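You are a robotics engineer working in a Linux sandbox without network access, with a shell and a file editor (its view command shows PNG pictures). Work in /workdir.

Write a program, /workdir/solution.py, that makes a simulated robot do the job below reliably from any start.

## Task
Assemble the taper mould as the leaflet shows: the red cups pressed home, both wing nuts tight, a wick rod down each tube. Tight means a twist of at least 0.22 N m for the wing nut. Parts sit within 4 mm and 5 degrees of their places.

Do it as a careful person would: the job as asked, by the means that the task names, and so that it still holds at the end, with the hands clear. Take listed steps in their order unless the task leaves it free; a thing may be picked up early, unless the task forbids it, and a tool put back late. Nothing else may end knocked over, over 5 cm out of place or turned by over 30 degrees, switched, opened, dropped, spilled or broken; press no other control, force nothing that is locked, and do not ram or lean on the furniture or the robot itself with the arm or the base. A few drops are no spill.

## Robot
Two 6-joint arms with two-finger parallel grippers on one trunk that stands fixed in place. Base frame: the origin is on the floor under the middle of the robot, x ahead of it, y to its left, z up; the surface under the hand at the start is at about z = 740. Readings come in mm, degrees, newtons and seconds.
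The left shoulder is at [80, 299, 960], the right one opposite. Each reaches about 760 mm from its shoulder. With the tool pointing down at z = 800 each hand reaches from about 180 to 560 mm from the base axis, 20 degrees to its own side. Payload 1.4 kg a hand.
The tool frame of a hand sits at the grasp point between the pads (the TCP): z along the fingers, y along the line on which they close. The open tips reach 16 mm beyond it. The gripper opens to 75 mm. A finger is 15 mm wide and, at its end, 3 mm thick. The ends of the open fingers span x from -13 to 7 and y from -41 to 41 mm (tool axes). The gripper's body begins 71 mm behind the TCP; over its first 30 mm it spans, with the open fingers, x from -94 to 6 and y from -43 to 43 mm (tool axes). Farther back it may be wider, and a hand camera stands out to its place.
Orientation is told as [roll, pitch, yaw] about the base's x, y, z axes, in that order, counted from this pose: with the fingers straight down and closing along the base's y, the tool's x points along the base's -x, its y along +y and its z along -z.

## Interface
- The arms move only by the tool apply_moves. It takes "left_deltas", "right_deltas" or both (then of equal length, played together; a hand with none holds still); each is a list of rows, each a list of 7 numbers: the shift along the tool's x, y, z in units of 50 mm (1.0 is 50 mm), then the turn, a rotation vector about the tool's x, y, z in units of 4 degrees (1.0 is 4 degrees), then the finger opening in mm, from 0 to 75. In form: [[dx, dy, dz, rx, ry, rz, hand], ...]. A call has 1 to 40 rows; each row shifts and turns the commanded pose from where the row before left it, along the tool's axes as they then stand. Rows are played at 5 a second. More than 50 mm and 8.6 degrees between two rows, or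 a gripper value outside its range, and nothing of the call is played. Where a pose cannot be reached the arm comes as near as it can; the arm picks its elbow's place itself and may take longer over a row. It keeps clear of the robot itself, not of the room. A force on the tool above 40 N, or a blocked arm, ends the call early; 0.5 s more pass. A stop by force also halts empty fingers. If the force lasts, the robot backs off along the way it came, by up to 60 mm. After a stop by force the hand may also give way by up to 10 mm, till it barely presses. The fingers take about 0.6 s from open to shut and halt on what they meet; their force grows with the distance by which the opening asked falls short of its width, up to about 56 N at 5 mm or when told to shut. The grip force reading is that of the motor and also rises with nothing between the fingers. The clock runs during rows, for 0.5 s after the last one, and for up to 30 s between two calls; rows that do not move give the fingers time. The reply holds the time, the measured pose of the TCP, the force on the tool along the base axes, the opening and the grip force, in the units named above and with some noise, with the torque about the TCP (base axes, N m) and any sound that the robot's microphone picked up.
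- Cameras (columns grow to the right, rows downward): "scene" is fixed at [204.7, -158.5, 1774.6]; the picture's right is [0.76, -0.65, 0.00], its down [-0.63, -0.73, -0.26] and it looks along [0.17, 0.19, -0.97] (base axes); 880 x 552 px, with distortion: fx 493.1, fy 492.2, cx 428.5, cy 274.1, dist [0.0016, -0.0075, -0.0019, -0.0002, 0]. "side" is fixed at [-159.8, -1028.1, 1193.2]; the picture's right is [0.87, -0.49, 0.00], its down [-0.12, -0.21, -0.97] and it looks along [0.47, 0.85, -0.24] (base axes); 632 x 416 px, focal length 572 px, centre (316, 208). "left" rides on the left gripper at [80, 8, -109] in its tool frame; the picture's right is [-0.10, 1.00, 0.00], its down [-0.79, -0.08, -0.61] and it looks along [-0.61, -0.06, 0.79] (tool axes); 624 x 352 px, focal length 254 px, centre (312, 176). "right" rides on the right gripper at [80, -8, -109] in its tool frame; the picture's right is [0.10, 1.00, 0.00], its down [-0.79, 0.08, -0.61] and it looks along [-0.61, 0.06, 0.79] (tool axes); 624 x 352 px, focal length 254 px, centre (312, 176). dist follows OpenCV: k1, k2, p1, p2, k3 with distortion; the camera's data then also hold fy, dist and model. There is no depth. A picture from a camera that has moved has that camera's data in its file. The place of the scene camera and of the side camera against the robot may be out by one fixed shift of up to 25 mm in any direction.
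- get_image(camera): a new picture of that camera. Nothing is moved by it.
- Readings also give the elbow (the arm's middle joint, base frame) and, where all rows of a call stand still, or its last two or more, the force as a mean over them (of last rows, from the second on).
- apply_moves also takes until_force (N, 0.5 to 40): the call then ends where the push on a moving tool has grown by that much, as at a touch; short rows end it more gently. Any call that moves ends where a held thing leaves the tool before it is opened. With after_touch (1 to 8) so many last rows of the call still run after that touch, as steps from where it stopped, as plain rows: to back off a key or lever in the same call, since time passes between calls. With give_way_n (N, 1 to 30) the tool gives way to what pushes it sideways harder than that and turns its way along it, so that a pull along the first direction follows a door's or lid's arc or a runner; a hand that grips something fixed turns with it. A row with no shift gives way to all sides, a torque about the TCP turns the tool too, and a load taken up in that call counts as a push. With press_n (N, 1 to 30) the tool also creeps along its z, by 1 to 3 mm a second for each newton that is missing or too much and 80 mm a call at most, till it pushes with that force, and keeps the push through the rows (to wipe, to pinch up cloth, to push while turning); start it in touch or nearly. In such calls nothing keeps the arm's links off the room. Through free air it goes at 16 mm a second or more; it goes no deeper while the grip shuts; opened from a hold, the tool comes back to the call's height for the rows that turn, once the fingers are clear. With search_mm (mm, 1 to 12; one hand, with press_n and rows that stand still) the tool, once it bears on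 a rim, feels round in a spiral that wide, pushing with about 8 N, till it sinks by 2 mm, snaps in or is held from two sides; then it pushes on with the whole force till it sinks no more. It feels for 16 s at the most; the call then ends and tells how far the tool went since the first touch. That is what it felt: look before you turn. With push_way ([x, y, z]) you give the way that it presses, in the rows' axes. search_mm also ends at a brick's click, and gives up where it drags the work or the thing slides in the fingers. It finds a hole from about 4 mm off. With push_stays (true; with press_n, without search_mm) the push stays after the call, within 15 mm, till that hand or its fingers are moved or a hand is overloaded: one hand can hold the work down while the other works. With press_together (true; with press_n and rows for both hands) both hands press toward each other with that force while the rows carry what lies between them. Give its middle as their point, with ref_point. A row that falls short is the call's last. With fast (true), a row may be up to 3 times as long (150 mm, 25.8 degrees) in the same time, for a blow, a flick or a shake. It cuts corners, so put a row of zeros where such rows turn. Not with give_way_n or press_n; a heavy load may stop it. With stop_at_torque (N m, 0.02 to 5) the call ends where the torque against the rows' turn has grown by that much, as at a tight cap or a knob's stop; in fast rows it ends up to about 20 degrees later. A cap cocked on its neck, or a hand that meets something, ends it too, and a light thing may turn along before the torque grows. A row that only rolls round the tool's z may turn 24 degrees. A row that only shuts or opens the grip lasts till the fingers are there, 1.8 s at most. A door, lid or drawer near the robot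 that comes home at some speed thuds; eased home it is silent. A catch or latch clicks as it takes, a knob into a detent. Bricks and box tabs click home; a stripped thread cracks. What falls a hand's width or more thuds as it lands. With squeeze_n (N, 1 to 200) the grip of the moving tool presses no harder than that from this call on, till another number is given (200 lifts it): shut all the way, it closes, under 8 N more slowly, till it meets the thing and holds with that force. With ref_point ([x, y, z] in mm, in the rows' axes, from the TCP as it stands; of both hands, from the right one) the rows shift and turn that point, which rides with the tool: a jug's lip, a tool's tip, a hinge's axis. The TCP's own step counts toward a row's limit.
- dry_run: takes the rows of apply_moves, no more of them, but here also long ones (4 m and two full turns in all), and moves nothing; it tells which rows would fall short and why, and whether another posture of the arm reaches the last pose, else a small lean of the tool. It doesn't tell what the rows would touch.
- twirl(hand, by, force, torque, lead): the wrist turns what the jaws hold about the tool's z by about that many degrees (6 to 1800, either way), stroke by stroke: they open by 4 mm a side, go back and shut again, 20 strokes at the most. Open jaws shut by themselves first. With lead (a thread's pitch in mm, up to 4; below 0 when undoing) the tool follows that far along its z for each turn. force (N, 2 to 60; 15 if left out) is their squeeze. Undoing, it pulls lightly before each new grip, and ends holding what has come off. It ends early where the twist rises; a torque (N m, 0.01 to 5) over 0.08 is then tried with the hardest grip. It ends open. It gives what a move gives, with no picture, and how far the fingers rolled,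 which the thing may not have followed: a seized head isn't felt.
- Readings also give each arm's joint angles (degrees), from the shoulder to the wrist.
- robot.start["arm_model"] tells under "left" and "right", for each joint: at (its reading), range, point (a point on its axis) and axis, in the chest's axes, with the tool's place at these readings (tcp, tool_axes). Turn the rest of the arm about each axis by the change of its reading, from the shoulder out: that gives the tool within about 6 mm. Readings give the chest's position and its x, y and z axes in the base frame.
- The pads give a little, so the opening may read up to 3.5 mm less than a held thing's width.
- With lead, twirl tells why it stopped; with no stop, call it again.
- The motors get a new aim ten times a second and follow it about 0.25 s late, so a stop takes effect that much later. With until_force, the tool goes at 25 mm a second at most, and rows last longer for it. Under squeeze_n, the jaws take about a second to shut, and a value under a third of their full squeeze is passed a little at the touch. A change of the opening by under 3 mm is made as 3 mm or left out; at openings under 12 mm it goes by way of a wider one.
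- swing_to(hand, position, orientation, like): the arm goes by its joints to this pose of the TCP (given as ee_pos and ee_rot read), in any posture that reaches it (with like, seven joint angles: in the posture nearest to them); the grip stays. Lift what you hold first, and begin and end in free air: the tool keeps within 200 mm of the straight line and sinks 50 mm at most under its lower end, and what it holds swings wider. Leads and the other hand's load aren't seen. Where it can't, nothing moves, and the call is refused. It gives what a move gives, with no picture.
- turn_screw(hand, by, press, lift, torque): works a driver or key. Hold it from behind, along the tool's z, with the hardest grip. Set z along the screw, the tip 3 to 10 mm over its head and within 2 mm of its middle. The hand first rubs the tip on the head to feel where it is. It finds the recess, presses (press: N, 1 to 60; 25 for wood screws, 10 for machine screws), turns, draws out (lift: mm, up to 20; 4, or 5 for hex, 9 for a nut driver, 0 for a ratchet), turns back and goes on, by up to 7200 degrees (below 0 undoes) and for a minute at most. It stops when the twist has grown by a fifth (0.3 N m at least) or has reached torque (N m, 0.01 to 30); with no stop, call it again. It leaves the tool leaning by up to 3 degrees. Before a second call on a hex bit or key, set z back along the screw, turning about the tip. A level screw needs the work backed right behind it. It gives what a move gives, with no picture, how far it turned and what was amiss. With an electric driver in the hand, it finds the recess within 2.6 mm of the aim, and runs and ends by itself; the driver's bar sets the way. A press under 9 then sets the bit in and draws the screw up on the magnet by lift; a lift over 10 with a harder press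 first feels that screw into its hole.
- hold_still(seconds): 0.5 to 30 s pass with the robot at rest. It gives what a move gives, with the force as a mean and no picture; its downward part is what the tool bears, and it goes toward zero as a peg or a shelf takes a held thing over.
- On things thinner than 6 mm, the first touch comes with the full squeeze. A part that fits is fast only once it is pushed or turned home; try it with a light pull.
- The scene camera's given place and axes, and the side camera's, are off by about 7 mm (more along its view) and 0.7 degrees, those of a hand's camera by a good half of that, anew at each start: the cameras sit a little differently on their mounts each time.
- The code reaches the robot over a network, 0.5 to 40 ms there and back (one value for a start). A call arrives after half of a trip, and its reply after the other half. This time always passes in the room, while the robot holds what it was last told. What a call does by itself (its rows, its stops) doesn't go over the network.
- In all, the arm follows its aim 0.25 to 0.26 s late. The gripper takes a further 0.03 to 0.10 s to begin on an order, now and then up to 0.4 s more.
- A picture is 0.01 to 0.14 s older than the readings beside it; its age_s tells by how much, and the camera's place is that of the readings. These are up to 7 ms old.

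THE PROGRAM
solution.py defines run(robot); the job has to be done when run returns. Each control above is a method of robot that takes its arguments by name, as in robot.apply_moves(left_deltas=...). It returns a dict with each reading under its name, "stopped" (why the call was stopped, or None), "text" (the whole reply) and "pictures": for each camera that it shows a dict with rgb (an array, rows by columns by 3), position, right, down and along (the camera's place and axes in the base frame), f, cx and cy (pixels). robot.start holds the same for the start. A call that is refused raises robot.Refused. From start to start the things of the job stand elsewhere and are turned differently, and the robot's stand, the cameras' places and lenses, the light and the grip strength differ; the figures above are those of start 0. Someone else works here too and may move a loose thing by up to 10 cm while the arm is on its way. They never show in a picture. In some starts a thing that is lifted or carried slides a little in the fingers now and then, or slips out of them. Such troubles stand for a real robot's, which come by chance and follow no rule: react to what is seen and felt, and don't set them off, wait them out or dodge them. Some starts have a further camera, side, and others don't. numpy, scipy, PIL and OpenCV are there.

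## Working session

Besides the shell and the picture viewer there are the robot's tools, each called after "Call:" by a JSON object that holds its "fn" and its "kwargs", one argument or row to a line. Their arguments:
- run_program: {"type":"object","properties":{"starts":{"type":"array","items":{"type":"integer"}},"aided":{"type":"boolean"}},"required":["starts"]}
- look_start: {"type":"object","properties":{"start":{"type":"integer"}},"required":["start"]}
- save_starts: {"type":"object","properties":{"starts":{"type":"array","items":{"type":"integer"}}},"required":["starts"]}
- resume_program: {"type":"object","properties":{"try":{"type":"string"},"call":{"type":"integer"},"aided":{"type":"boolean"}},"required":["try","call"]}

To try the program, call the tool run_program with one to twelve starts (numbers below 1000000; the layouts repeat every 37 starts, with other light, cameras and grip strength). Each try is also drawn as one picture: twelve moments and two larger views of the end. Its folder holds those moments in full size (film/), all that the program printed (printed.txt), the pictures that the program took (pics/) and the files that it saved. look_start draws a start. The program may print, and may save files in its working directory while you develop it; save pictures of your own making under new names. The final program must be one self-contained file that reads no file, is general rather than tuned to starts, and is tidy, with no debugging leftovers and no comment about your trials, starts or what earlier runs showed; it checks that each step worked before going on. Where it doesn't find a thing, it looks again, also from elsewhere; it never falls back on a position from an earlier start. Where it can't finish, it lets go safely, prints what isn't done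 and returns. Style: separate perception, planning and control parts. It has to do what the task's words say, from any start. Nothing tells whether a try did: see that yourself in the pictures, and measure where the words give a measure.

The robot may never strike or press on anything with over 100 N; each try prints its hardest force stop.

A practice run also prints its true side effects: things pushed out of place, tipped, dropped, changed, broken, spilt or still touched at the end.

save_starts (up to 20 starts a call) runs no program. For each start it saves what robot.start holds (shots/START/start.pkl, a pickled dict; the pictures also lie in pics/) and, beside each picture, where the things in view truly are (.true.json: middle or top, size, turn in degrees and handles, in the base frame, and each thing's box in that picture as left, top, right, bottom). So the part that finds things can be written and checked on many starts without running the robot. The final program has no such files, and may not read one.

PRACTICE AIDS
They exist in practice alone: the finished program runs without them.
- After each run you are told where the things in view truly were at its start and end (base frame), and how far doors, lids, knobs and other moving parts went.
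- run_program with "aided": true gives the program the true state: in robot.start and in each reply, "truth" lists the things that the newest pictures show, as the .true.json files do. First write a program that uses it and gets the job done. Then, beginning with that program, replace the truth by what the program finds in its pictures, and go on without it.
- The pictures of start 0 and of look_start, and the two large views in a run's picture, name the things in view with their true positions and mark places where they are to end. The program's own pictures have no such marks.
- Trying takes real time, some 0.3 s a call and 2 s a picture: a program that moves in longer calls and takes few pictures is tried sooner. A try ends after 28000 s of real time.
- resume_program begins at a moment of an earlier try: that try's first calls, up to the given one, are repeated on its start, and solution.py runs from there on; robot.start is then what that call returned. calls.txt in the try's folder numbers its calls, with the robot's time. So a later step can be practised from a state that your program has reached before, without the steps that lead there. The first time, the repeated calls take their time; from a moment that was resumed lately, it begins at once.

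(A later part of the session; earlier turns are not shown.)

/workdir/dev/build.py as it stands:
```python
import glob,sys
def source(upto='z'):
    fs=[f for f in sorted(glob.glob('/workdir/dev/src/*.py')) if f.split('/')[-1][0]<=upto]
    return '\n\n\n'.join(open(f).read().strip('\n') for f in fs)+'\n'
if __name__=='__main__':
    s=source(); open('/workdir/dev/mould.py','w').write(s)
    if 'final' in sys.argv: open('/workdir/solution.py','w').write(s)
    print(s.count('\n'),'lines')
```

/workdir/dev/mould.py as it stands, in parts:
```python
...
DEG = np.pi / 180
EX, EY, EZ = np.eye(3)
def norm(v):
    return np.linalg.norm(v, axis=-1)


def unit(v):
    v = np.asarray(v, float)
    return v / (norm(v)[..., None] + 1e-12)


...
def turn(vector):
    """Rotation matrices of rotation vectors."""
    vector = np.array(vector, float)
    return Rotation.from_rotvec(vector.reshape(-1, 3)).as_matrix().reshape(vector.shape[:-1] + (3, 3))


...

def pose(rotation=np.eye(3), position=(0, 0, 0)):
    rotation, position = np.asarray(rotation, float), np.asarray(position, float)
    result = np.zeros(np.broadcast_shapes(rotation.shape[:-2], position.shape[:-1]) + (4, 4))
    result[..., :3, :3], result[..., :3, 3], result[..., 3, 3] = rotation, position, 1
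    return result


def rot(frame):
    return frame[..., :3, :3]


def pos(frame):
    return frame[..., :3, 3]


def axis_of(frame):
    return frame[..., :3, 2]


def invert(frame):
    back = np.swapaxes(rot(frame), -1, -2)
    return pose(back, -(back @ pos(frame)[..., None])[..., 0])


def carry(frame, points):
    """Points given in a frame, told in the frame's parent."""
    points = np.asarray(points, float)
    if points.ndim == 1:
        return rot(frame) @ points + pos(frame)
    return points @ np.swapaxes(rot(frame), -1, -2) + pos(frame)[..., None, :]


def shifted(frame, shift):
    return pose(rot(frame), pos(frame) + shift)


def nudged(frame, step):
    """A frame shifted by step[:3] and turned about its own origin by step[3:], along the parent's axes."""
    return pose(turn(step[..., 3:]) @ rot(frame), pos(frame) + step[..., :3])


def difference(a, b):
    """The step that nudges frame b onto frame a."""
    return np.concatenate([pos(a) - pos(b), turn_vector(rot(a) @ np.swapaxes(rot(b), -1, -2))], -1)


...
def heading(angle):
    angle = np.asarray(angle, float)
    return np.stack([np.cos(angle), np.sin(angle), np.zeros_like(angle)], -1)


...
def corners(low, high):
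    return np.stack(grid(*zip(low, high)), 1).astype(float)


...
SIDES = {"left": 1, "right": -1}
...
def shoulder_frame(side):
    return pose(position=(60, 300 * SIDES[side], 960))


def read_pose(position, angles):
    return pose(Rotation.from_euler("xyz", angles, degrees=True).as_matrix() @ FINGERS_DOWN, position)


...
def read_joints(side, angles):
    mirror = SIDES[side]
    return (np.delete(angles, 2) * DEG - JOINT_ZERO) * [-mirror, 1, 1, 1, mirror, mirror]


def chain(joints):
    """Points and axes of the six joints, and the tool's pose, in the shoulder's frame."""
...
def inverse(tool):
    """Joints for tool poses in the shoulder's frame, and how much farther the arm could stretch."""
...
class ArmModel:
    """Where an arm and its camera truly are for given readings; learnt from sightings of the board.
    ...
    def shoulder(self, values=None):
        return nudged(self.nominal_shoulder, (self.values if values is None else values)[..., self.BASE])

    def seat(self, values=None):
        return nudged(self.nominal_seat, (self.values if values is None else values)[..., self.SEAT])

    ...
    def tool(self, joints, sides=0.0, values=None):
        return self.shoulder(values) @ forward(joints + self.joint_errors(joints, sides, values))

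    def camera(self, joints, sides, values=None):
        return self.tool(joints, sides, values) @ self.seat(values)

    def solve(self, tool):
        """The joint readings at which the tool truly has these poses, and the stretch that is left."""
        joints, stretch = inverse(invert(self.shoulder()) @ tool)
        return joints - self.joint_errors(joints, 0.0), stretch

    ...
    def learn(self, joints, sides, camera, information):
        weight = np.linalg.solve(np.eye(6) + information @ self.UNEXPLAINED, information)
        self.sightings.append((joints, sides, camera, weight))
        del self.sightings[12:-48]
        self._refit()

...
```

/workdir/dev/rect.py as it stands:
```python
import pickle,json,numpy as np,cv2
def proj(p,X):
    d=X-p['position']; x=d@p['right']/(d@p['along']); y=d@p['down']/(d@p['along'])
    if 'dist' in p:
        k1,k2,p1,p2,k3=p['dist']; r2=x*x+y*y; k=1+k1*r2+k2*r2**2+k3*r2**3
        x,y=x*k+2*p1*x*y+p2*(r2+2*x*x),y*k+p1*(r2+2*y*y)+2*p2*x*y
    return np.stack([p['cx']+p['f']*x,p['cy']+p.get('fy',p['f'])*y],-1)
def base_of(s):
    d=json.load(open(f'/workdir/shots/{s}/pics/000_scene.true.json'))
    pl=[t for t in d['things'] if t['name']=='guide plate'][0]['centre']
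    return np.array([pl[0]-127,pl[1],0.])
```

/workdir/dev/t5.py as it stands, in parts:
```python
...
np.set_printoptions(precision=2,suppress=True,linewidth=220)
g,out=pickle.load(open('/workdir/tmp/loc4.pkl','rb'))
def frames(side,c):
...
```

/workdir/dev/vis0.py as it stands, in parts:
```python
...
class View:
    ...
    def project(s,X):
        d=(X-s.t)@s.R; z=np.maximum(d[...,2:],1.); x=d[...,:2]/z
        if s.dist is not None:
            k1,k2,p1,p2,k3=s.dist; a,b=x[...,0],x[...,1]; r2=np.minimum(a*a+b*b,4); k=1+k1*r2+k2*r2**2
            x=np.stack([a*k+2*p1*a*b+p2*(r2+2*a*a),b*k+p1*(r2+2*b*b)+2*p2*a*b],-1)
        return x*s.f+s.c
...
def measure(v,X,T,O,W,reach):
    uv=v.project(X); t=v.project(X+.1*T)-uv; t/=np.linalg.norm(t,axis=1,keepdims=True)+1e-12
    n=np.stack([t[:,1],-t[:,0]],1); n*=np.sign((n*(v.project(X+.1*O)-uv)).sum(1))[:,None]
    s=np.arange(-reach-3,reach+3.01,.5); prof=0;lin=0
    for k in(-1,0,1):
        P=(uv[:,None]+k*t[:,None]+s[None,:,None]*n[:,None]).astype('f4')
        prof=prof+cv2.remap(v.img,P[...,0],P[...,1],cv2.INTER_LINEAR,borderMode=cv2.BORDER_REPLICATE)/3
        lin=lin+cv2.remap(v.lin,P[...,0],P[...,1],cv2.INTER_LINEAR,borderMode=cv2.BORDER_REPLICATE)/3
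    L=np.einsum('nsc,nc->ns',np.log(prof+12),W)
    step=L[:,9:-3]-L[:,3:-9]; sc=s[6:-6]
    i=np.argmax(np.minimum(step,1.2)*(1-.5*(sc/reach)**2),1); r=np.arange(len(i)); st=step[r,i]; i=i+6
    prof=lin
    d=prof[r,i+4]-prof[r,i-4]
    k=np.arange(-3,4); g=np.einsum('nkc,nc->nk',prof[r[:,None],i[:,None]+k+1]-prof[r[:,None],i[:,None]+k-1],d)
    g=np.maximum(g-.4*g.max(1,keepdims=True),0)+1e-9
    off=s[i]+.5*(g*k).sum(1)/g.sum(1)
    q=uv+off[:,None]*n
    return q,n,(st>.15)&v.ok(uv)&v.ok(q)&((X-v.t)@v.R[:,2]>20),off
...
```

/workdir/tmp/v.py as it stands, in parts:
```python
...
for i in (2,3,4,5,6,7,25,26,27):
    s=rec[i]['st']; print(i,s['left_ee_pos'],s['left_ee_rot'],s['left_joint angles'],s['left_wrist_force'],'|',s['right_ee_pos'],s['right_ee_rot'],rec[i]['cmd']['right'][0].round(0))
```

```bash
cd /workdir; cat > dev/t7.py <<'E'
import sys;sys.path.insert(0,'/workdir/dev')
import pickle,time
from mould import *
import vis0
from rect import base_of
np.set_printoptions(precision=2,suppress=True,linewidth=200)
g,L=pickle.load(open('/workdir/tmp/loc4.pkl','rb'))
out={}
for s in range(4):
  b=base_of(s)
  for side in SIDES:
    D=[(r,v) for a,bb,r,v in L if a==s and bb==side and v.n_in>.6*v.n_all and v.n_in>120]
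    r=D[0][0]; v0=vis0.View(r['pic']); seat=invert(read_pose(r['st'][side+'_ee_pos'],r['st'][side+'_ee_rot']))@pose(v0.R,v0.t)
    m=ArmModel(shifted(shoulder_frame(side),-b),seat); E=[];t=time.time()
    for r,v in D:
        q=read_joints(side,np.array(r['st'][side+'_joint angles'])); p,R=r['cmd'][side]
        qc=inverse(invert(shoulder_frame(side))@pose(R,p))[0]; sd=np.tanh((qc-q)/(.15*DEG))
        cam=pose(v.R,v.t-b); e=difference(cam,m.camera(q,sd)); E.append(np.r_[e[:3],e[3:]/DEG])
        m.learn(q,sd,cam,np.linalg.inv(v.cov))
    E=np.array(E); print(s,side,len(D),'err',norm(E[:8,:3]),np.median(norm(E[8:,:3])).round(2),np.median(norm(E[8:,3:])).round(3),'seat',m.values[24:27],m.values[27:]/DEG,np.sqrt(np.diag(m.covariance))[24:27],round(time.time()-t,2))
    if s==0: print(seat.round(4))
    out[s,side]=m
pickle.dump(out,open('/workdir/tmp/models4.pkl','wb'))
rec=[r for r in pickle.load(open('/workdir/runs/004_start0/rec.pkl','rb')) if r['tag']=='fing' and r['cam']=='right']
ims=[]
for k in (0,4):
    im=cv2.resize((255*(rec[k]['pic']['rgb'][130:352,110:500]/255)**.55).astype('u1'),None,fx=4,fy=4,interpolation=cv2.INTER_CUBIC)
    for x in range(120,500,20): cv2.putText(im,str(x),(int((x-110+.5)*4)-14,14),0,.45,(255,255,0),1); cv2.line(im,(int((x-110+.5)*4),18),(int((x-110+.5)*4),28),(255,255,0))
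    for y in range(140,352,20): cv2.putText(im,str(y),(14,int((y-130+.5)*4)+4),0,.45,(255,255,0),1); cv2.line(im,(0,int((y-130+.5)*4)),(10,int((y-130+.5)*4)),(255,255,0))
    ims.append(im); print(rec[k]['st']['right_gripper_width'])
cv2.imwrite('/workdir/tmp/f.png',np.vstack(ims)[...,::-1])
E
python3 dev/t7.py
```

```text
0 left 33 err [7.38 6.07 2.26 0.97 1.42 0.44 0.4  1.69] 0.74 0.154 seat [-5.21  0.41  0.23] [-0.05 -0.77  0.02] [0.14 0.9  0.41] 0.22
[[  -0.1    -0.79   -0.61   79.45]
 [   1.     -0.08   -0.06    7.01]
 [  -0.     -0.61    0.79 -109.36]
 [   0.      0.      0.      1.  ]]
0 right 35 err [7.22 4.76 2.84 2.32 0.51 0.59 1.58 0.67] 0.65 0.134 seat [-1.57 -1.75 -3.48] [-0.32 -0.39  0.04] [0.14 0.93 0.38] 0.22
[[   0.1    -0.79   -0.61   79.92]
 [   1.      0.08    0.06   -7.86]
 [  -0.     -0.61    0.79 -109.23]
 [   0.      0.      0.      1.  ]]
1 left 31 err [5.14 2.42 3.2  1.27 1.01 1.93 0.46 1.21] 0.6 0.157 seat [ 0.66 -0.55 -2.01] [ 0.14 -0.25  0.04] [0.16 0.95 0.48] 0.18
1 right 34 err [7.19 4.43 0.27 1.95 0.6  2.26 0.53 2.31] 0.69 0.104 seat [ 3.85 -2.89 -2.79] [ 0.03 -0.13  0.09] [0.15 0.97 0.4 ] 0.21
2 left 28 err [10.44  9.61  3.92  2.85  1.36  0.94  0.68  1.11] 0.79 0.144 seat [-8.65 -1.    4.79] [-0.37 -0.14 -0.02] [0.18 0.88 0.49] 0.16
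2 right 35 err [17.4   9.86  2.19  1.09  0.55  0.74  1.55  1.16] 0.66 0.129 seat [-1.99  4.04  1.77] [-0.22 -0.43 -0.  ] [0.12 0.93 0.42] 0.21
3 left 32 err [ 8.01  5.05  1.44  1.89 32.53  0.88  0.77  0.84] 0.61 0.116 seat [-2.26 -2.22  0.24] [-0.04 -0.14 -0.04] [0.16 0.93 0.44] 0.19
3 right 34 err [5.25 4.4  1.48 0.94 0.95 0.88 1.13 0.85] 0.65 0.124 seat [ 2.   -1.7  -1.12] [-0.12  0.39  0.01] [0.14 0.96 0.44] 0.21
75.0
14.9
```

View /workdir/tmp/f.png

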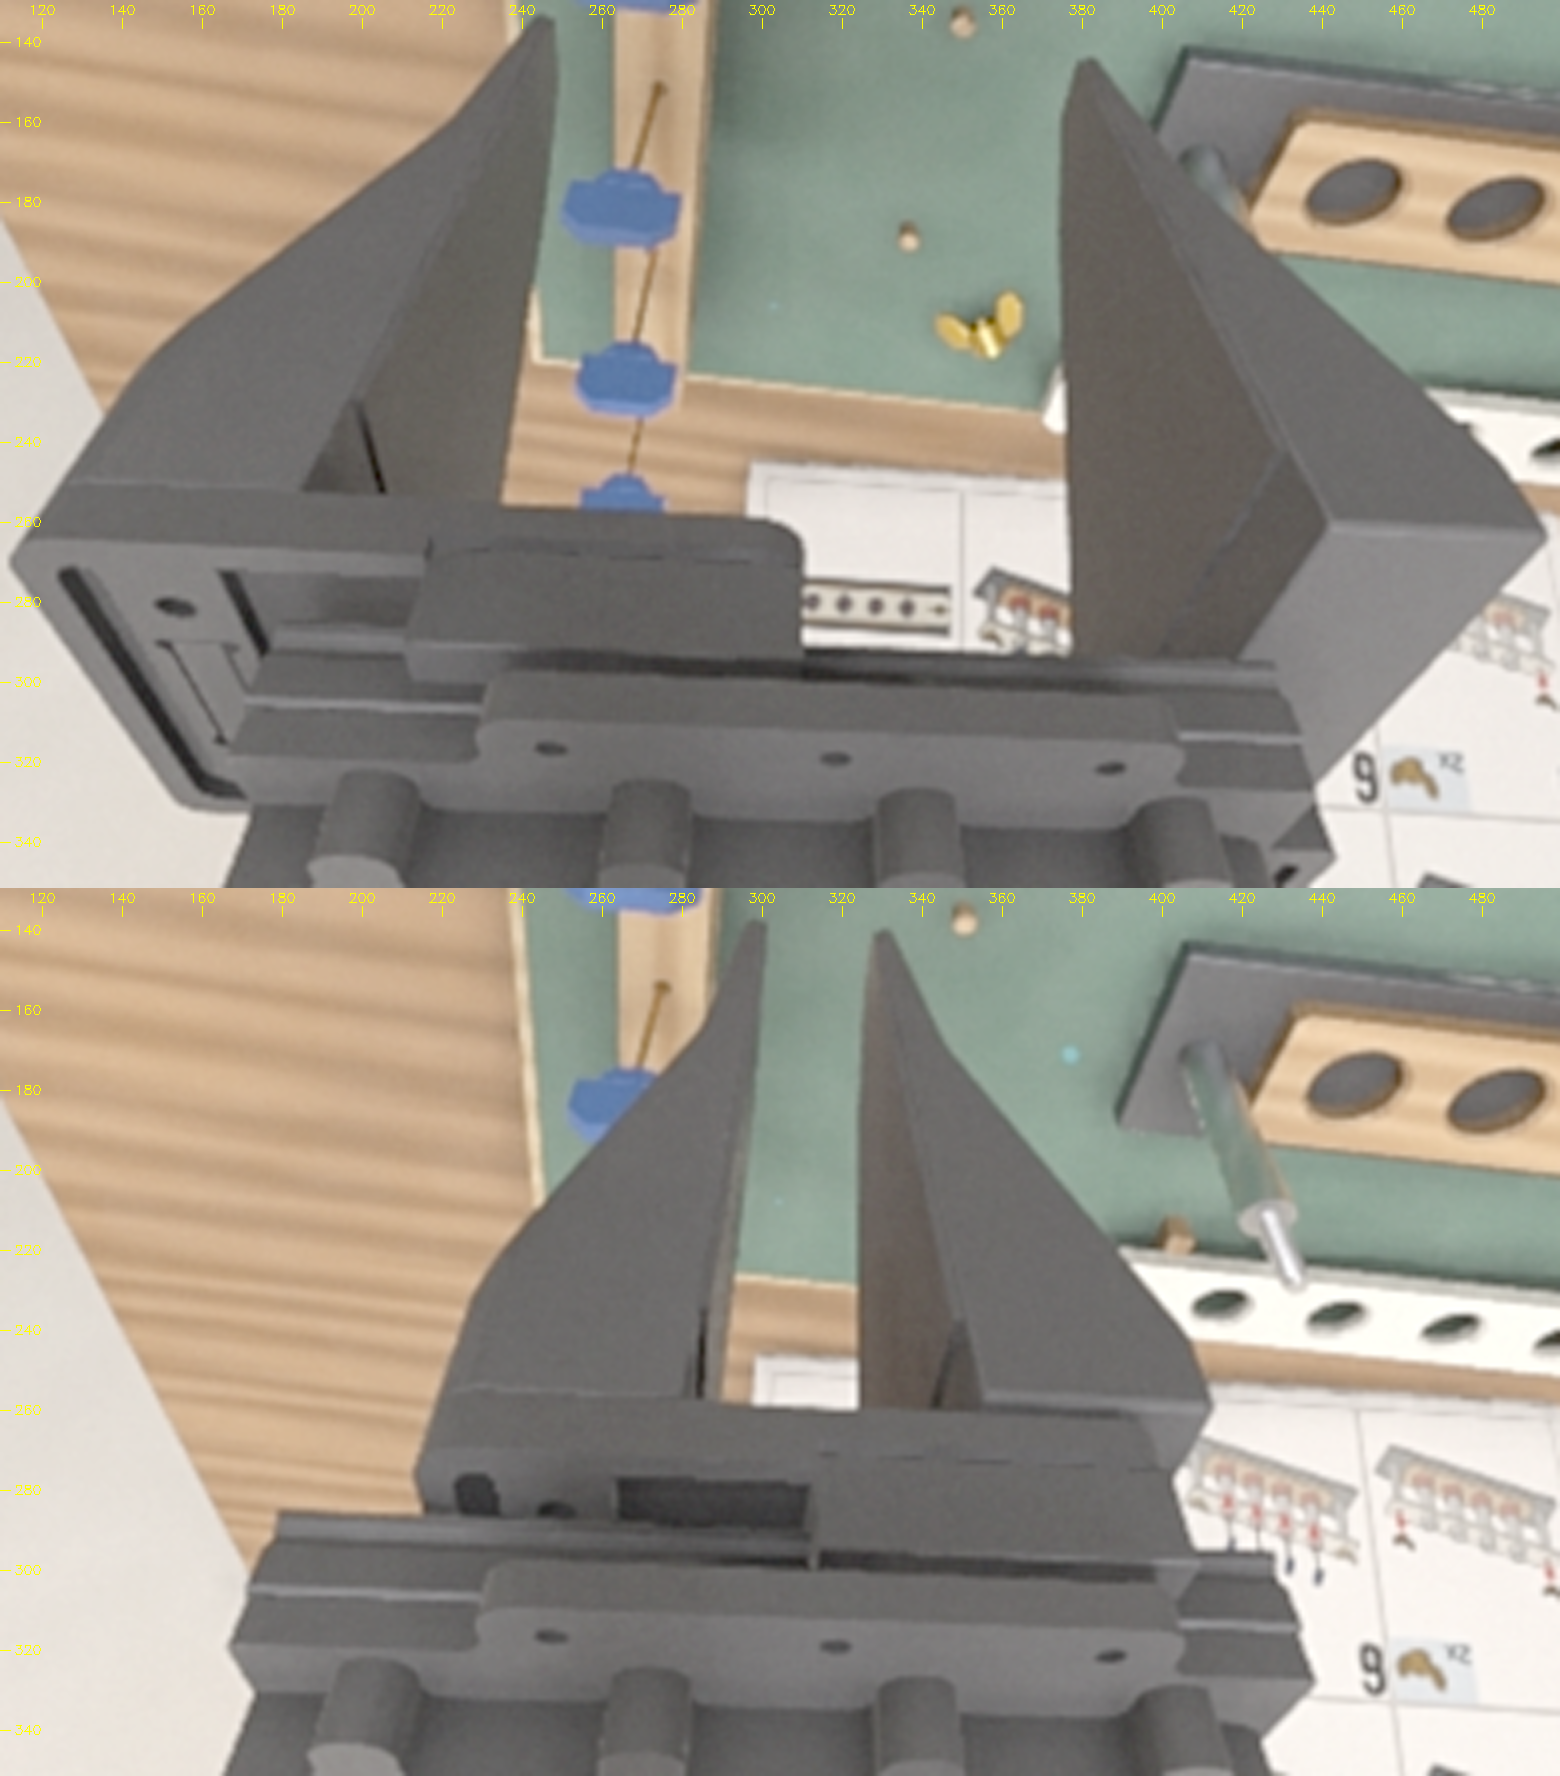

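```bash
cd /workdir; python3 - <<'E'
import json
d=json.load(open('/workdir/shots/0/pics/000_scene.true.json'))
print([k for k in d]); 
for t in d['things'][:40]: print({k:v for k,v in t.items() if k!='box'})
E
cat > tmp/v.py <<'E'
import sys;sys.path.insert(0,'/workdir/dev')
import pickle,json,cv2,numpy as np,vis0
g,L=pickle.load(open('/workdir/tmp/loc4.pkl','rb'))
rows=[]
for kind,half in (('tube',55),('cup',28),('nut',26),('rod',26)):
    C=[]
    for s in range(4):
        T=[t for t in json.load(open(f'/workdir/shots/{s}/pics/000_scene.true.json'))['things'] if kind in t['name']]
        for t in T:
            c=np.array(t['centre'],float)+([0,0,45] if kind=='rod' else 0); best=[]
            for a,side,r,v in L:
                if a!=s or v.n_in<.6*v.n_all: continue
                z=(c-v.t)@v.R[:,2]
                if z<30: continue
                u=v.project(c); h=half*254/z
                if u[0]<h or u[0]>624-h or u[1]<h or u[1]>352-h or (u[1]+h>140 and 120<u[0]<500): continue
                best.append((np.linalg.norm(c-v.t),u,h,v))
            best.sort(key=lambda x:x[0]); C+=best[:1]
    C.sort(key=lambda x:x[0]); ims=[]
    for d,u,h,v in (C[:16] if kind in('tube','cup') else C[:8]):
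        M=np.array([[h/100,0,u[0]-h],[0,h/100,u[1]-h]]); ims.append(cv2.warpAffine(v.img.astype('u1'),M,(200,200),flags=cv2.INTER_CUBIC|cv2.WARP_INVERSE_MAP)[::-1,::-1])
    while len(ims)%8: ims.append(ims[0]*0)
    rows+=[np.hstack(ims[i:i+8]) for i in range(0,len(ims),8)]
cv2.imwrite('/workdir/tmp/c.png',np.vstack(rows)[...,::-1])
E
python3 tmp/v.py
```

```text
['time_s', 'things']
{'name': 'mould tube', 'centre': [367.0, 179.0, 794.0], 'size': [24.0, 24.0, 82.0], 'yaw': 23.0, 'tilt': 0, 'foot_top_z': [753.0, 835.0]}
{'name': 'wick rod', 'centre': [364.0, -290.0, 810.0], 'size': [30.0, 6.0, 114.0], 'yaw': -90.0, 'tilt': 1, 'foot_top_z': [753.0, 867.0]}
{'name': 'mould tube', 'centre': [372.0, 121.0, 794.0], 'size': [24.0, 24.0, 82.0], 'yaw': 68.0, 'tilt': 0, 'foot_top_z': [753.0, 835.0]}
{'name': 'wick rod', 'centre': [434.0, -291.0, 810.0], 'size': [30.0, 6.0, 114.0], 'yaw': -90.0, 'tilt': 1, 'foot_top_z': [753.0, 867.0]}
{'name': 'mould tube', 'centre': [458.0, 365.0, 794.0], 'size': [24.0, 24.0, 82.0], 'yaw': 141.0, 'tilt': 0, 'foot_top_z': [753.0, 835.0]}
{'name': 'wick rod', 'centre': [504.0, -290.0, 810.0], 'size': [30.0, 6.0, 114.0], 'yaw': -90.0, 'tilt': 1, 'foot_top_z': [753.0, 867.0]}
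{'name': 'mould tube', 'centre': [506.0, 271.0, 794.0], 'size': [24.0, 24.0, 82.0], 'yaw': 41.0, 'tilt': 0, 'foot_top_z': [753.0, 835.0]}
{'name': 'wick rod', 'centre': [576.0, -290.0, 810.0], 'size': [30.0, 6.0, 114.0], 'yaw': -90.0, 'tilt': 1, 'foot_top_z': [753.0, 867.0]}
{'name': 'guide plate', 'centre': [587.0, 30.0, 771.0], 'size': [300.0, 44.0, 8.0], 'yaw': -90.0, 'tilt': 0, 'foot_top_z': [767.0, 775.0]}
{'name': 'tip cup', 'centre': [461.0, 443.0, 756.0], 'size': [32.0, 32.0, 30.0], 'yaw': -175.0, 'tilt': 90, 'foot_top_z': [734.0, 779.0]}
{'name': 'tip cup', 'centre': [371.0, 288.0, 768.0], 'size': [32.0, 32.0, 30.0], 'yaw': -156.0, 'tilt': 0, 'foot_top_z': [753.0, 783.0]}
{'name': 'tip cup', 'centre': [323.0, 5.0, 768.0], 'size': [32.0, 32.0, 30.0], 'yaw': -21.0, 'tilt': 0, 'foot_top_z': [753.0, 783.0]}
{'name': 'tip cup', 'centre': [658.0, 273.0, 756.0], 'size': [32.0, 32.0, 30.0], 'yaw': 88.0, 'tilt': 90, 'foot_top_z': [734.0, 779.0]}
{'name': 'wing nut', 'centre': [371.0, -221.0, 760.0], 'size': [38.0, 17.0, 21.0], 'yaw': -45.0, 'tilt': 119, 'foot_top_z': [747.0, 772.0]}
{'name': 'wing nut', 'centre': [563.0, -155.0, 760.0], 'size': [38.0, 17.0, 21.0], 'yaw': -54.0, 'tilt': 119, 'foot_top_z': [747.0, 772.0]}
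{'name': 'mould base', 'centre': [460.0, 30.0, 812.0], 'size': [300.0, 80.0, 118.0], 'yaw': -90.0, 'tilt': 0, 'foot_top_z': [753.0, 871.0]}
```

View /workdir/tmp/c.png

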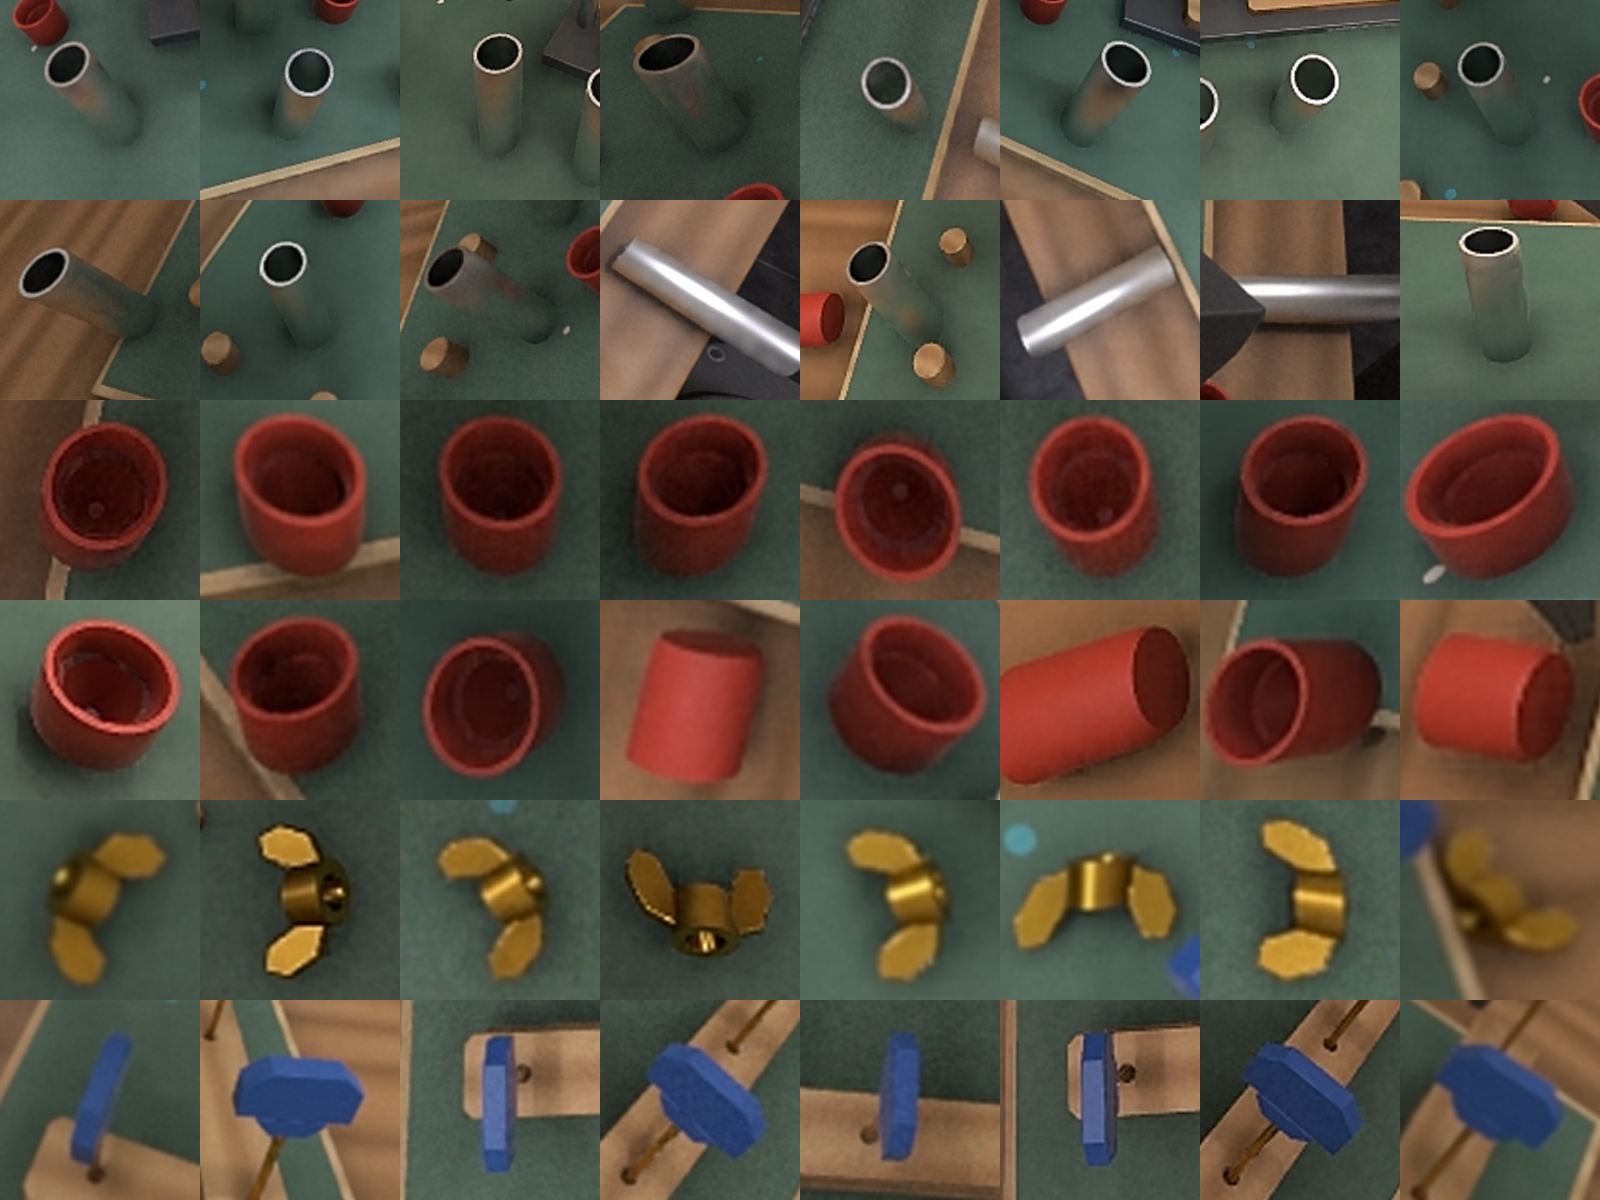

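```bash
cd /workdir; cat > dev/src/d_edges.py <<'E'
# ======================================================================================================
# Perception: pictures and edges
# ======================================================================================================
# An edge list is an array (n, 3, 3): for each sample its point, its direction (the inside lies to the left
# as seen from the camera), and the weights of log R, G, B whose sum rises from the inside to the outside.


class View:
    """A picture with its camera, and a mask of the pixels that nothing of the robot hides."""

    def __init__(self, picture, frame=np.eye(4)):
        self.rgb = picture["rgb"]
        self.focal = np.array([picture["f"], picture.get("fy", picture["f"])])
        self.centre = np.array([picture["cx"], picture["cy"]]) - 0.5
        self.distortion = picture.get("dist")
        u, _, vt = np.linalg.svd(np.stack([picture["right"], picture["down"], picture["along"]], 1))
        self.camera = frame @ pose(u @ vt, picture["position"])
        self.size = np.array(self.rgb.shape[1::-1])
        self.free = np.ones(self.rgb.shape[:2], np.uint8)

    def depth(self, points):
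        return (points - pos(self.camera)) @ axis_of(self.camera)

    def scale(self, points):
        """Pixels for each mm at these points."""
        return self.focal[0] / np.maximum(self.depth(points), 1)

    def _lens_shift(self, flat):
        if self.distortion is None:
            return 0
        k1, k2, p1, p2, k3 = self.distortion
        a, b = flat[..., 0], flat[..., 1]
        r2 = np.minimum(a * a + b * b, 2)
        slant = np.stack([2 * p1 * a * b + p2 * (r2 + 2 * a * a), p1 * (r2 + 2 * b * b) + 2 * p2 * a * b], -1)
        return flat * (r2 * (k1 + r2 * (k2 + r2 * k3)))[..., None] + slant

    def project(self, points):
        local = (points - pos(self.camera)) @ rot(self.camera)
        flat = local[..., :2] / np.maximum(local[..., 2:], 1)
        return (flat + self._lens_shift(flat)) * self.focal + self.centre

    def ray(self, pixels):
        flat = (pixels - self.centre) / self.focal
        flat = flat - self._lens_shift(flat)
        return np.concatenate([flat, np.ones_like(flat[..., :1])], -1) @ rot(self.camera).T

    def at_height(self, pixels, height):
        ray = self.ray(pixels)
        return pos(self.camera) + ray * (height - pos(self.camera)[2]) / np.minimum(ray[..., 2:], -1e-3)

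    def sample(self, image, pixels):
        column, row = np.moveaxis(np.clip(pixels + 0.5, 0, self.size - 1).astype(int), -1, 0)
        return image[row, column]

    def shows_pixels(self, pixels):
        return ((pixels > 2) & (pixels < self.size - 3)).all(-1) & (self.sample(self.free, pixels) > 0)

    def shows(self, points):
        return (self.depth(points) > 20) & self.shows_pixels(self.project(points))

    def paint(self, image, pieces, value, margin=0):
        """Fills the outlines of convex pieces into an image."""
        for piece in pieces:
            piece = piece[self.depth(piece) > 8]
            if len(piece) > 2:
                outline = cv2.convexHull((np.clip(self.project(piece), -3000, 3000) * 8).astype(np.int32))
                cv2.fillConvexPoly(image, outline, value, shift=3)
                if margin:
                    cv2.polylines(image, [outline], True, value, 2 * margin, shift=3)
        return image

    def hide(self, pieces, margin=3):
        self.paint(self.free, pieces, 0, margin)

    def cue(self, contrast, blur=0.0):
        """How much each pixel looks like the inside of an edge with this contrast."""
        image = np.log(self.rgb + np.float32(12)) @ -np.float32(contrast)
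        return cv2.GaussianBlur(image, (0, 0), blur) if blur else image


def path_edges(points, contrast, spacing, trim=0.0):
    """Samples along a polyline, but for a stretch at each corner."""
    edges = [np.zeros((0, 3, 3))]
    for a, b in zip(points[:-1], points[1:]):
        length, way = norm(b - a) - 2 * trim, unit(b - a)
        count = max(1, int(length / spacing))
        places = a + (trim + (np.arange(count) + 0.5) / count * length)[:, None] * way
        edges.append(np.stack(np.broadcast_arrays(places, way, contrast), 1))
    return np.concatenate(edges)


def circle_edges(centre, radius, contrast, count=24):
    angles = np.arange(count) * 2 * np.pi / count
    return np.stack(np.broadcast_arrays(centre + radius * heading(angles), heading(angles + np.pi / 2), contrast), 1)


def moved_edges(frame, edges):
    return np.stack([carry(frame, edges[:, 0]), edges[:, 1] @ rot(frame).T, edges[:, 2]], 1)


def silhouette_edges(view, pieces, contrast, spacing=2.5):
    """Samples along the outline that a set of convex pieces has in a view."""
    outlines, edges = [], []
    for piece in pieces:
        pixels = view.project(piece).astype(np.float32)
        order = cv2.convexHull(pixels, clockwise=True, returnPoints=False)[:, 0]
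        ring, flat = piece[np.r_[order, order[0]]], pixels[np.r_[order, order[0]]]
        run = np.r_[0, np.cumsum(norm(np.diff(flat, axis=0)))]
        stations = np.linspace(0, run[-1], int(np.clip(run[-1] / spacing, 8, 120)), endpoint=False)
        side = np.minimum(np.searchsorted(run, stations, "right") - 1, len(order) - 1)
        share = ((stations - run[side]) / (run[side + 1] - run[side] + 1e-9))[:, None]
        way = ring[side + 1] - ring[side]
        edges.append(np.stack(np.broadcast_arrays(ring[side] + share * way, unit(way), contrast), 1))
        outlines.append(flat)
    for i, own in enumerate(edges):
        pixels = view.project(own[:, 0])
        for flat in outlines[:i] + outlines[i + 1:]:
            way = unit(np.diff(flat, axis=0))
            offset = pixels[:, None] - flat[:-1]
            outside = (offset[..., 1] * way[:, 0] - offset[..., 0] * way[:, 1]).max(1) > 0.7
            own, pixels = own[outside], pixels[outside]
        edges[i] = own
    return np.concatenate(edges)


def search_edges(view, edges, reach):
    """Looks for each edge within some pixels; gives the pixels found, the normals, and the steps' heights."""
    pixels = view.project(edges[:, 0])
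    along = unit(view.project(edges[:, 0] + 0.1 * edges[:, 1]) - pixels)
    normals = np.stack([-along[:, 1], along[:, 0]], 1)
    offsets = np.arange(-reach - 3, reach + 3.01, 0.5)
    lines = pixels[:, None] + offsets[:, None] * normals[:, None]
    strips = [cv2.remap(view.rgb, (lines + k * along[:, None]).astype(np.float32), None, cv2.INTER_LINEAR,
                        borderMode=cv2.BORDER_REPLICATE) for k in (-1, 0, 1)]
    profile = np.mean(strips, 0, dtype=np.float32)
    cue = np.einsum("nsc,nc->ns", np.log(profile + 12), edges[:, 2])
    steps = cue[:, 9:-3] - cue[:, 3:-9]
    best = np.argmax(np.minimum(steps, 1.2) * (1 - 0.5 * (offsets[6:-6] / reach) ** 2), 1)
    rows, near = np.arange(len(edges)), np.arange(-4, 5)
    light = profile[rows[:, None], best[:, None] + 6 + near] ** 2.2
    slope = np.einsum("nkc,nc->nk", light[:, 2:] - light[:, :-2], light[:, -1] - light[:, 0])
    slope = np.maximum(slope - 0.4 * slope.max(1, keepdims=True), 0) + 1e-9
    found = pixels + (offsets[best + 6] + 0.5 * (slope @ near[1:-1]) / slope.sum(1))[:, None] * normals
    return found, normals, steps[rows, best] * view.shows_pixels(found)


@dataclass
class Fit:
    """A pose found from edges: how well they fix it, and how many of those in sight were found there."""

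    frame: np.ndarray
    information: np.ndarray
    found: int = 0
    sought: int = 0
    surprise: float = 0.0

    @property
    def share(self):
        return self.found / max(self.sought, 1)


def fit_pose(views, outline, start, doubt, reaches, guess=None):
    """Moves a frame till the edges that outline(view, frame) gives lie on those in the pictures.

    The frame is believed to be near start, with the covariance doubt.
    """
    fit, prior = Fit(start if guess is None else guess, np.zeros((6, 6))), np.linalg.inv(doubt)
    for reach in reaches:
        matches, fit.sought = [], 0
        for view in views:
            edges = outline(view, fit.frame)
            edges = edges[view.shows(edges[:, 0])]
            fit.sought += len(edges)
            if len(edges):
                pixels, normals, steps = search_edges(view, edges, reach)
                seen = steps > 0.15
                matches.append((view, carry(invert(fit.frame), edges[seen, 0]), pixels[seen], normals[seen]))
        if not matches:
            fit.found = 0
            break
        tolerance = max(0.6, reach / 4)
        for _ in range(3):
            errors, slopes = map(np.concatenate, zip(*(edge_equations(fit.frame, *match) for match in matches)))
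            weighted = slopes.T / (1 + (errors / tolerance) ** 2) ** 2 / tolerance ** 2
            fit.information, fit.found = weighted @ slopes, int((abs(errors) < 1).sum())
            pull = weighted @ errors + prior @ difference(start, fit.frame)
            fit.frame = nudged(fit.frame, np.linalg.solve(fit.information + prior, pull))
    step = difference(fit.frame, start)
    fit.surprise = step @ prior @ step
    return fit


def edge_equations(frame, view, local_points, pixels, normals):
    points = carry(frame, local_points)
    seen = (points - pos(view.camera)) @ rot(view.camera)
    depth, across = np.maximum(seen[:, 2:], 1), normals * view.focal
    slopes = np.c_[across / depth, -(across * seen[:, :2]).sum(1, keepdims=True) / depth ** 2] @ rot(view.camera).T
    return ((pixels - view.project(points)) * normals).sum(1), np.c_[slopes, np.cross(points - pos(frame), slopes)]


def fit_camera(views, outline, start, doubt, reaches, guess=None):
    """Finds the camera's pose from the edges of fixed things, which outline(view) gives."""
    for view in views:
        view.camera = start
    guess = None if guess is None else start @ invert(guess) @ start
    edges = {view: outline(view) for view in views}
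    fit = fit_pose(views, lambda view, frame: moved_edges(frame @ invert(start), edges[view]), start, doubt, reaches,
                   guess)
    fit.frame = start @ invert(fit.frame) @ start
    return fit


def spread(shift, angle, frame=np.eye(4)):
    """A pose's covariance from its deviations in mm and degrees along a frame's axes."""
    axes = np.kron(np.eye(2), rot(frame))
    return axes @ np.diag(np.r_[np.ones(3) * shift, np.ones(3) * angle * DEG] ** 2) @ axes.T
E
python3 dev/build.py
cat > dev/t8.py <<'E'
import sys;sys.path.insert(0,'/workdir/dev')
import pickle,time
from mould import *
from scipy.optimize import least_squares
np.set_printoptions(precision=2,suppress=True,linewidth=200)
M=pickle.load(open('/workdir/tmp/models4.pkl','rb'))
H=[]
for s in range(4):
    rec=pickle.load(open(f'/workdir/runs/004_start{s}/rec.pkl','rb'))
    for side in SIDES:
        V=[]
        for r in rec:
            if r['tag']=='fing' and r['cam']==side: v=View(r['pic']); v.w=r['st'][side+'_gripper_width']; v.camera=M[s,side].seat(); V.append(v)
        H.append((M[s,side],V))
def tri(V,a,b,sg):
    o=[pos(V[k].camera)-sg*V[k].w/2*EY for k in(0,4)]; d=[unit(V[k].ray(np.array(p,float))) for k,p in((0,a),(4,b))]
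    A=[np.eye(3)-np.outer(x,x) for x in d]; X=np.linalg.solve(sum(A),A[0]@o[0]+A[1]@o[1]); return X*[1,sg,1]
V=H[1][1]
for n,a,b,sg in(('tip+',(381.5,144),(330,140),1),('fi+',(442,260),(355.5,257),1),('fo+',(496.3,263.8),(412.8,259.5),1),('k2+',(485,245),(407,242),1),('in+',(375,159),(325,156),1),('tip-',(245.8,133.5),(299,137.8),-1),('k1-',(222,160),(285.8,164),-1),('k2-',(149.5,217),(231,225.8),-1),('base-',(112,269),(213,275.8),-1),('slot+',(430.5,243),(349.5,238.5),1),('slot-',(199,230),(286,234.5),-1),('slotb+',(412,277),(343,260),1)):
    print(n,tri(V,a,b,sg))
pickle.dump(H,open('/workdir/tmp/H.pkl','wb'))
E
python3 dev/t8.py
```

```text
504 lines
tip+ [ 6.19  1.21 14.14]
fi+ [  6.5    4.93 -62.48]
fo+ [  5.91  24.99 -62.14]
k2+ [  5.7   25.41 -54.38]
in+ [-3.68 -0.44 12.59]
tip- [ 5.3   1.59 15.1 ]
k1- [  6.44   7.07 -13.27]
k2- [  2.04  24.88 -48.07]
base- [  3.04  25.18 -69.53]
slot+ [  6.08   3.93 -54.91]
slot- [  5.82   3.89 -54.73]
slotb+ [-13.85   4.66 -53.64]
```

```bash
cd /workdir; cat > dev/t9.py <<'E'
import sys;sys.path.insert(0,'/workdir/dev')
import pickle,time
from mould import *
from scipy.optimize import least_squares
np.set_printoptions(precision=2,suppress=True,linewidth=200)
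H=pickle.load(open('/workdir/tmp/H.pkl','rb'))
P0=np.array([[-45,2,-28],[-4,0,13],[6,0,15],[6,2.5,15],[6,7,-13],[6,24,-46.]])
def edges(P,w):
    out=[]
    for sg in(1,-1):
        Q=(P+[0,w/2,0])*[1,sg,1]
        out.append(path_edges(Q[::sg][::-1],(-.4,-.4,-.4) if 0 else (.4,.4,.4),[2,2][0],.6))
    return np.concatenate(out)
def lin(P,w,N):
    out=[]
    for sg in(1,-1):
        Q=(P+[0,w/2,0])*[1,sg,1]
        for i,n in enumerate(N):
            u=((np.arange(n)+1)/(n+1))[:,None]; a,b=Q[i],Q[i+1]
            out.append(np.stack(np.broadcast_arrays(a+u*(b-a),unit(b-a)*SG*sg,np.array([.4,.4,.4])),1))
    return np.concatenate(out)
N=(16,4,1,14,16); SG=1
v=H[1][1][0]
for SG in(1,-1):
    print(SG,np.median(search_edges(v,lin(P0,75,N),3)[2]))
SG=max((1,-1),key=lambda s:np.median(search_edges(v,lin(P0,75,N)*np.array([1,s*SG,1])[:,None],3)[2]))
print('SG',SG)
x=np.zeros(18+48)
for reach in(8,5,3,3,2):
    P=P0+x[:18].reshape(6,3); D=[]
    for h,(m,V) in enumerate(H):
        for v in V[:4]:
            v.camera=nudged(m.seat(),x[18+6*h:24+6*h]); q,n,st=search_edges(v,lin(P,v.w,N),reach); D.append((h,v,q,n,st>.3))
    Ws=[np.linalg.cholesky(np.linalg.inv(m.covariance[24:,24:]*2)).T for m,V in H]
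    def f(x):
        P=P0+x[:18].reshape(6,3); R=[]
        for h,v,q,n,ok in D:
            v.camera=nudged(H[h][0].seat(),x[18+6*h:24+6*h]); R.append(((q-v.project(lin(P,v.w,N)[:,0]))*n).sum(1)[ok]/.5)
        R=np.concatenate(R); R=np.sign(R)*np.sqrt(2*np.log1p(R**2/2))
        return np.concatenate([R,x[:18]/np.array([8,3,.1, 3,1,3, 2,1,3, 2,1,3, 3,3,3, 3,3,.1])]+[Ws[h]@x[18+6*h:24+6*h] for h in range(8)])
    s=least_squares(f,x,x_scale=np.r_[np.ones(18),np.tile([1,1,1,.01,.01,.01],8)],max_nfev=12); x=s.x
    print(reach,len(s.fun),np.median(abs(s.fun))*.5)
P=P0+x[:18].reshape(6,3); print(P); d=x[18:].reshape(8,6)*[1,1,1,57.3,57.3,57.3]; print(d)
print([ (difference(nudged(H[h][0].seat(),x[18+6*h:24+6*h]),H[h][0].nominal_seat)[:3]) for h in range(8)])
ims=[]
for h in(0,1,4,5):
    v=H[h][1][0]; v.camera=nudged(H[h][0].seat(),x[18+6*h:24+6*h])
    im=cv2.resize((255*(v.rgb[110:300,130:500]/255)**.55).astype('u1'),None,fx=2,fy=2,interpolation=cv2.INTER_CUBIC)
    for u in (v.project(lin(P,75,N)[:,0])-[130,110]+.5)*2-.5: cv2.circle(im,(int(u[0]*8),int(u[1]*8)),8,(255,0,0),-1,cv2.LINE_AA,3)
    ims.append(im)
cv2.imwrite('/workdir/tmp/f.png',np.vstack([np.hstack(ims[:2]),np.hstack(ims[2:])])[...,::-1])
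E
python3 dev/t9.py
```

```text
1 0.033919334411621094
-1 0.7784359931945799
SG -1
8 3012 0.11073816227799593
5 2964 0.09626681835235118
3 2919 0.09393998197980605
3 2919 0.09349609211626385
2 2877 0.09226993860341981
[[-44.06   1.66 -28.  ]
 [ -7.43  -0.46  12.56]
 [  5.3    0.35  16.48]
 [  5.8    2.94  14.57]
 [  6.09   7.54 -12.35]
 [  6.18  21.56 -46.  ]]
[[ 0.07  0.3  -0.31  0.   -0.01  0.11]
 [ 0.06  0.52  0.14 -0.    0.01  0.32]
 [-0.03  0.09  0.15  0.01 -0.    0.  ]
 [-0.08 -0.43 -0.45  0.   -0.01 -0.2 ]
 [ 0.08 -0.17  0.59  0.   -0.   -0.14]
 [-0.12 -0.28 -0.09  0.01  0.01 -0.14]
 [ 0.2   0.11 -0.06  0.01 -0.    0.07]
 [-0.07 -0.66  0.5  -0.    0.   -0.21]]
[array([-5.13,  0.71, -0.08]), array([-1.52, -1.24, -3.34]), array([ 0.63, -0.47, -1.86]), array([ 3.77, -3.32, -3.24]), array([-8.57, -1.17,  5.38]), array([-2.11,  3.77,  1.67]), array([-2.06, -2.11,  0.19]), array([ 1.93, -2.37, -0.62])]
```

View /workdir/tmp/f.png

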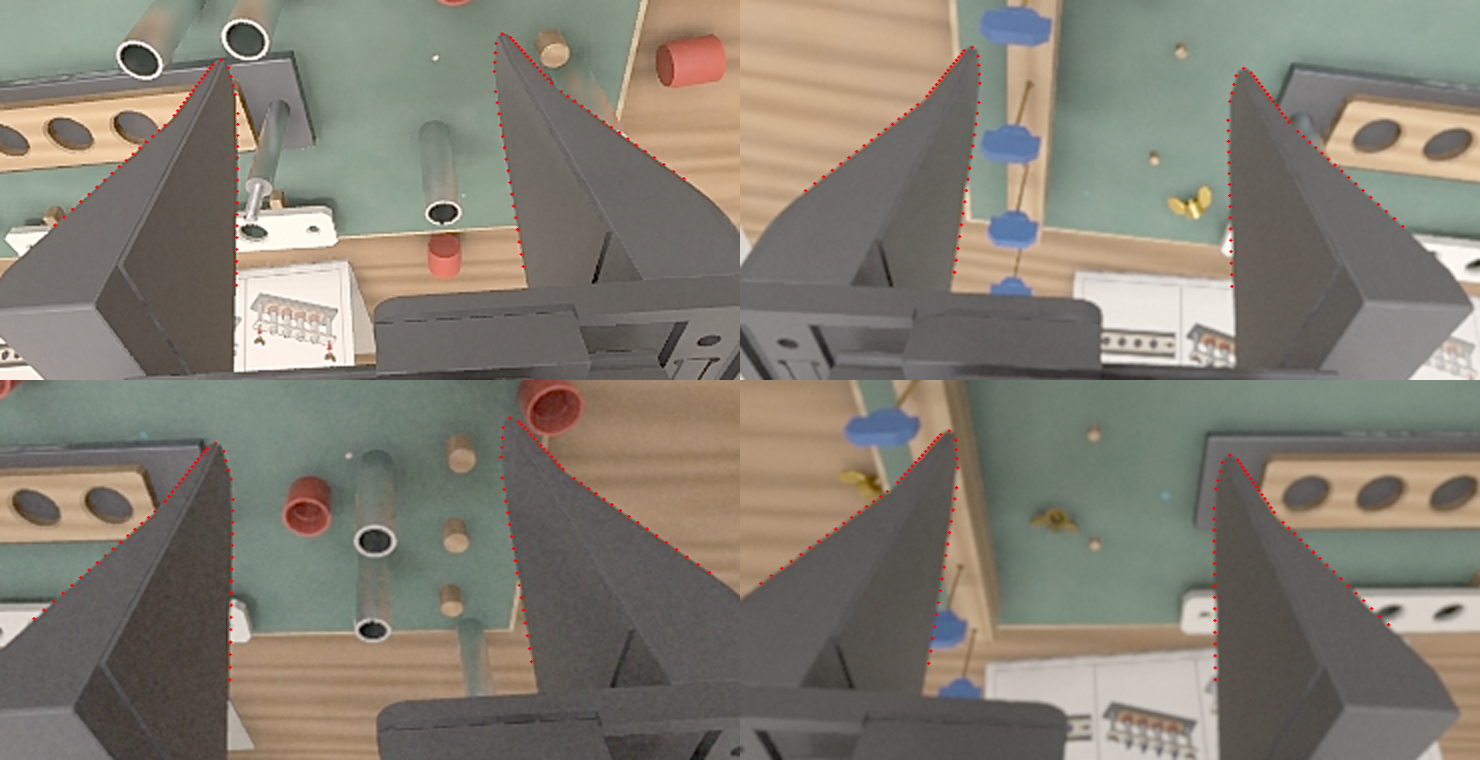

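```bash
cd /workdir; cat > tmp/v.py <<'E'
import sys;sys.path.insert(0,'/workdir/dev')
import pickle
from mould import *
M=pickle.load(open('/workdir/tmp/models4.pkl','rb'))
rec=pickle.load(open('runs/007_start1/rec.pkl','rb'))
def finger(levels,w,sg): return np.array([(x,sg*(w/2+y),z) for z,xb,t in levels for x in(xb,6) for y in(0,t)],float)
def cyl(r,z0,z1,c): a=heading(np.arange(12)*np.pi/6)*r+[*c,0]; return np.r_[a+z0*EZ,a+z1*EZ]
def pieces(w,sg):
    P=[finger(l,w,s) for s in(1,-1) for l in(((16,-3,2.5),(12.5,-7.5,3),(-12,-30,7.5)),((-12,-30,7.5),(-50,-64,25),(-71,-84,25)))]
    P+=[corners((-94,-43,-101),(6,43,-71)),cyl(32,-101,-200,(-44,0)),corners((-13,-13,-26),(13,13,0))@turn([0,-.66,0]).T+[80,8*sg,-109]]
    return P
ims=[]
for i in(4,5,6,9,13,26,27,30,33):
    r=rec[i]; st=r['st']; v=View(r['pic'])
    v.camera=M[1,'left'].camera(read_joints('left',np.array(st['left_joint angles'])),0.)
    q=read_joints('right',np.array(st['right_joint angles'])); T=M[1,'right'].tool(q)
    im=cv2.resize((255*(v.rgb/255)**.45).astype('u1'),None,fx=2,fy=2,interpolation=cv2.INTER_CUBIC)
    for p in pieces(st['right_gripper_width'],-1):
        h=cv2.convexHull(((v.project(carry(T,p))+.5)*2*8).astype('i4')); cv2.polylines(im,[h],True,(255,0,0),1,cv2.LINE_AA,3)
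    pts=carry(M[1,'right'].shoulder(),chain(q)[0])
    for u in v.project(pts[2:5]): cv2.circle(im,(int(u[0]*2),int(u[1]*2)),4,(0,255,0),-1)
    c=(v.project(carry(T,(-30,0,-90)))*2).astype(int); im=cv2.copyMakeBorder(im,600,600,600,600,0); c=np.clip(c,-200,1400)+600
    ims.append(im[c[1]-250:c[1]+250,c[0]-270:c[0]+270][::-1,::-1])
cv2.imwrite('/workdir/tmp/f.png',np.vstack([np.hstack(ims[i:i+3]) for i in(0,3,6)])[...,::-1])
E
python3 tmp/v.py
```

```text
Traceback (most recent call last):
  File "/workdir/tmp/v.py", line 24, in <module>
    cv2.imwrite('/workdir/tmp/f.png',np.vstack([np.hstack(ims[i:i+3]) for i in(0,3,6)])[...,::-1])
                                                ~~~~~~~~~^^^^^^^^^^^^
ValueError: all the input array dimensions except for the concatenation axis must match exactly, but along dimension 0, the array at index 0 has size 294 and the array at index 1 has size 500
```

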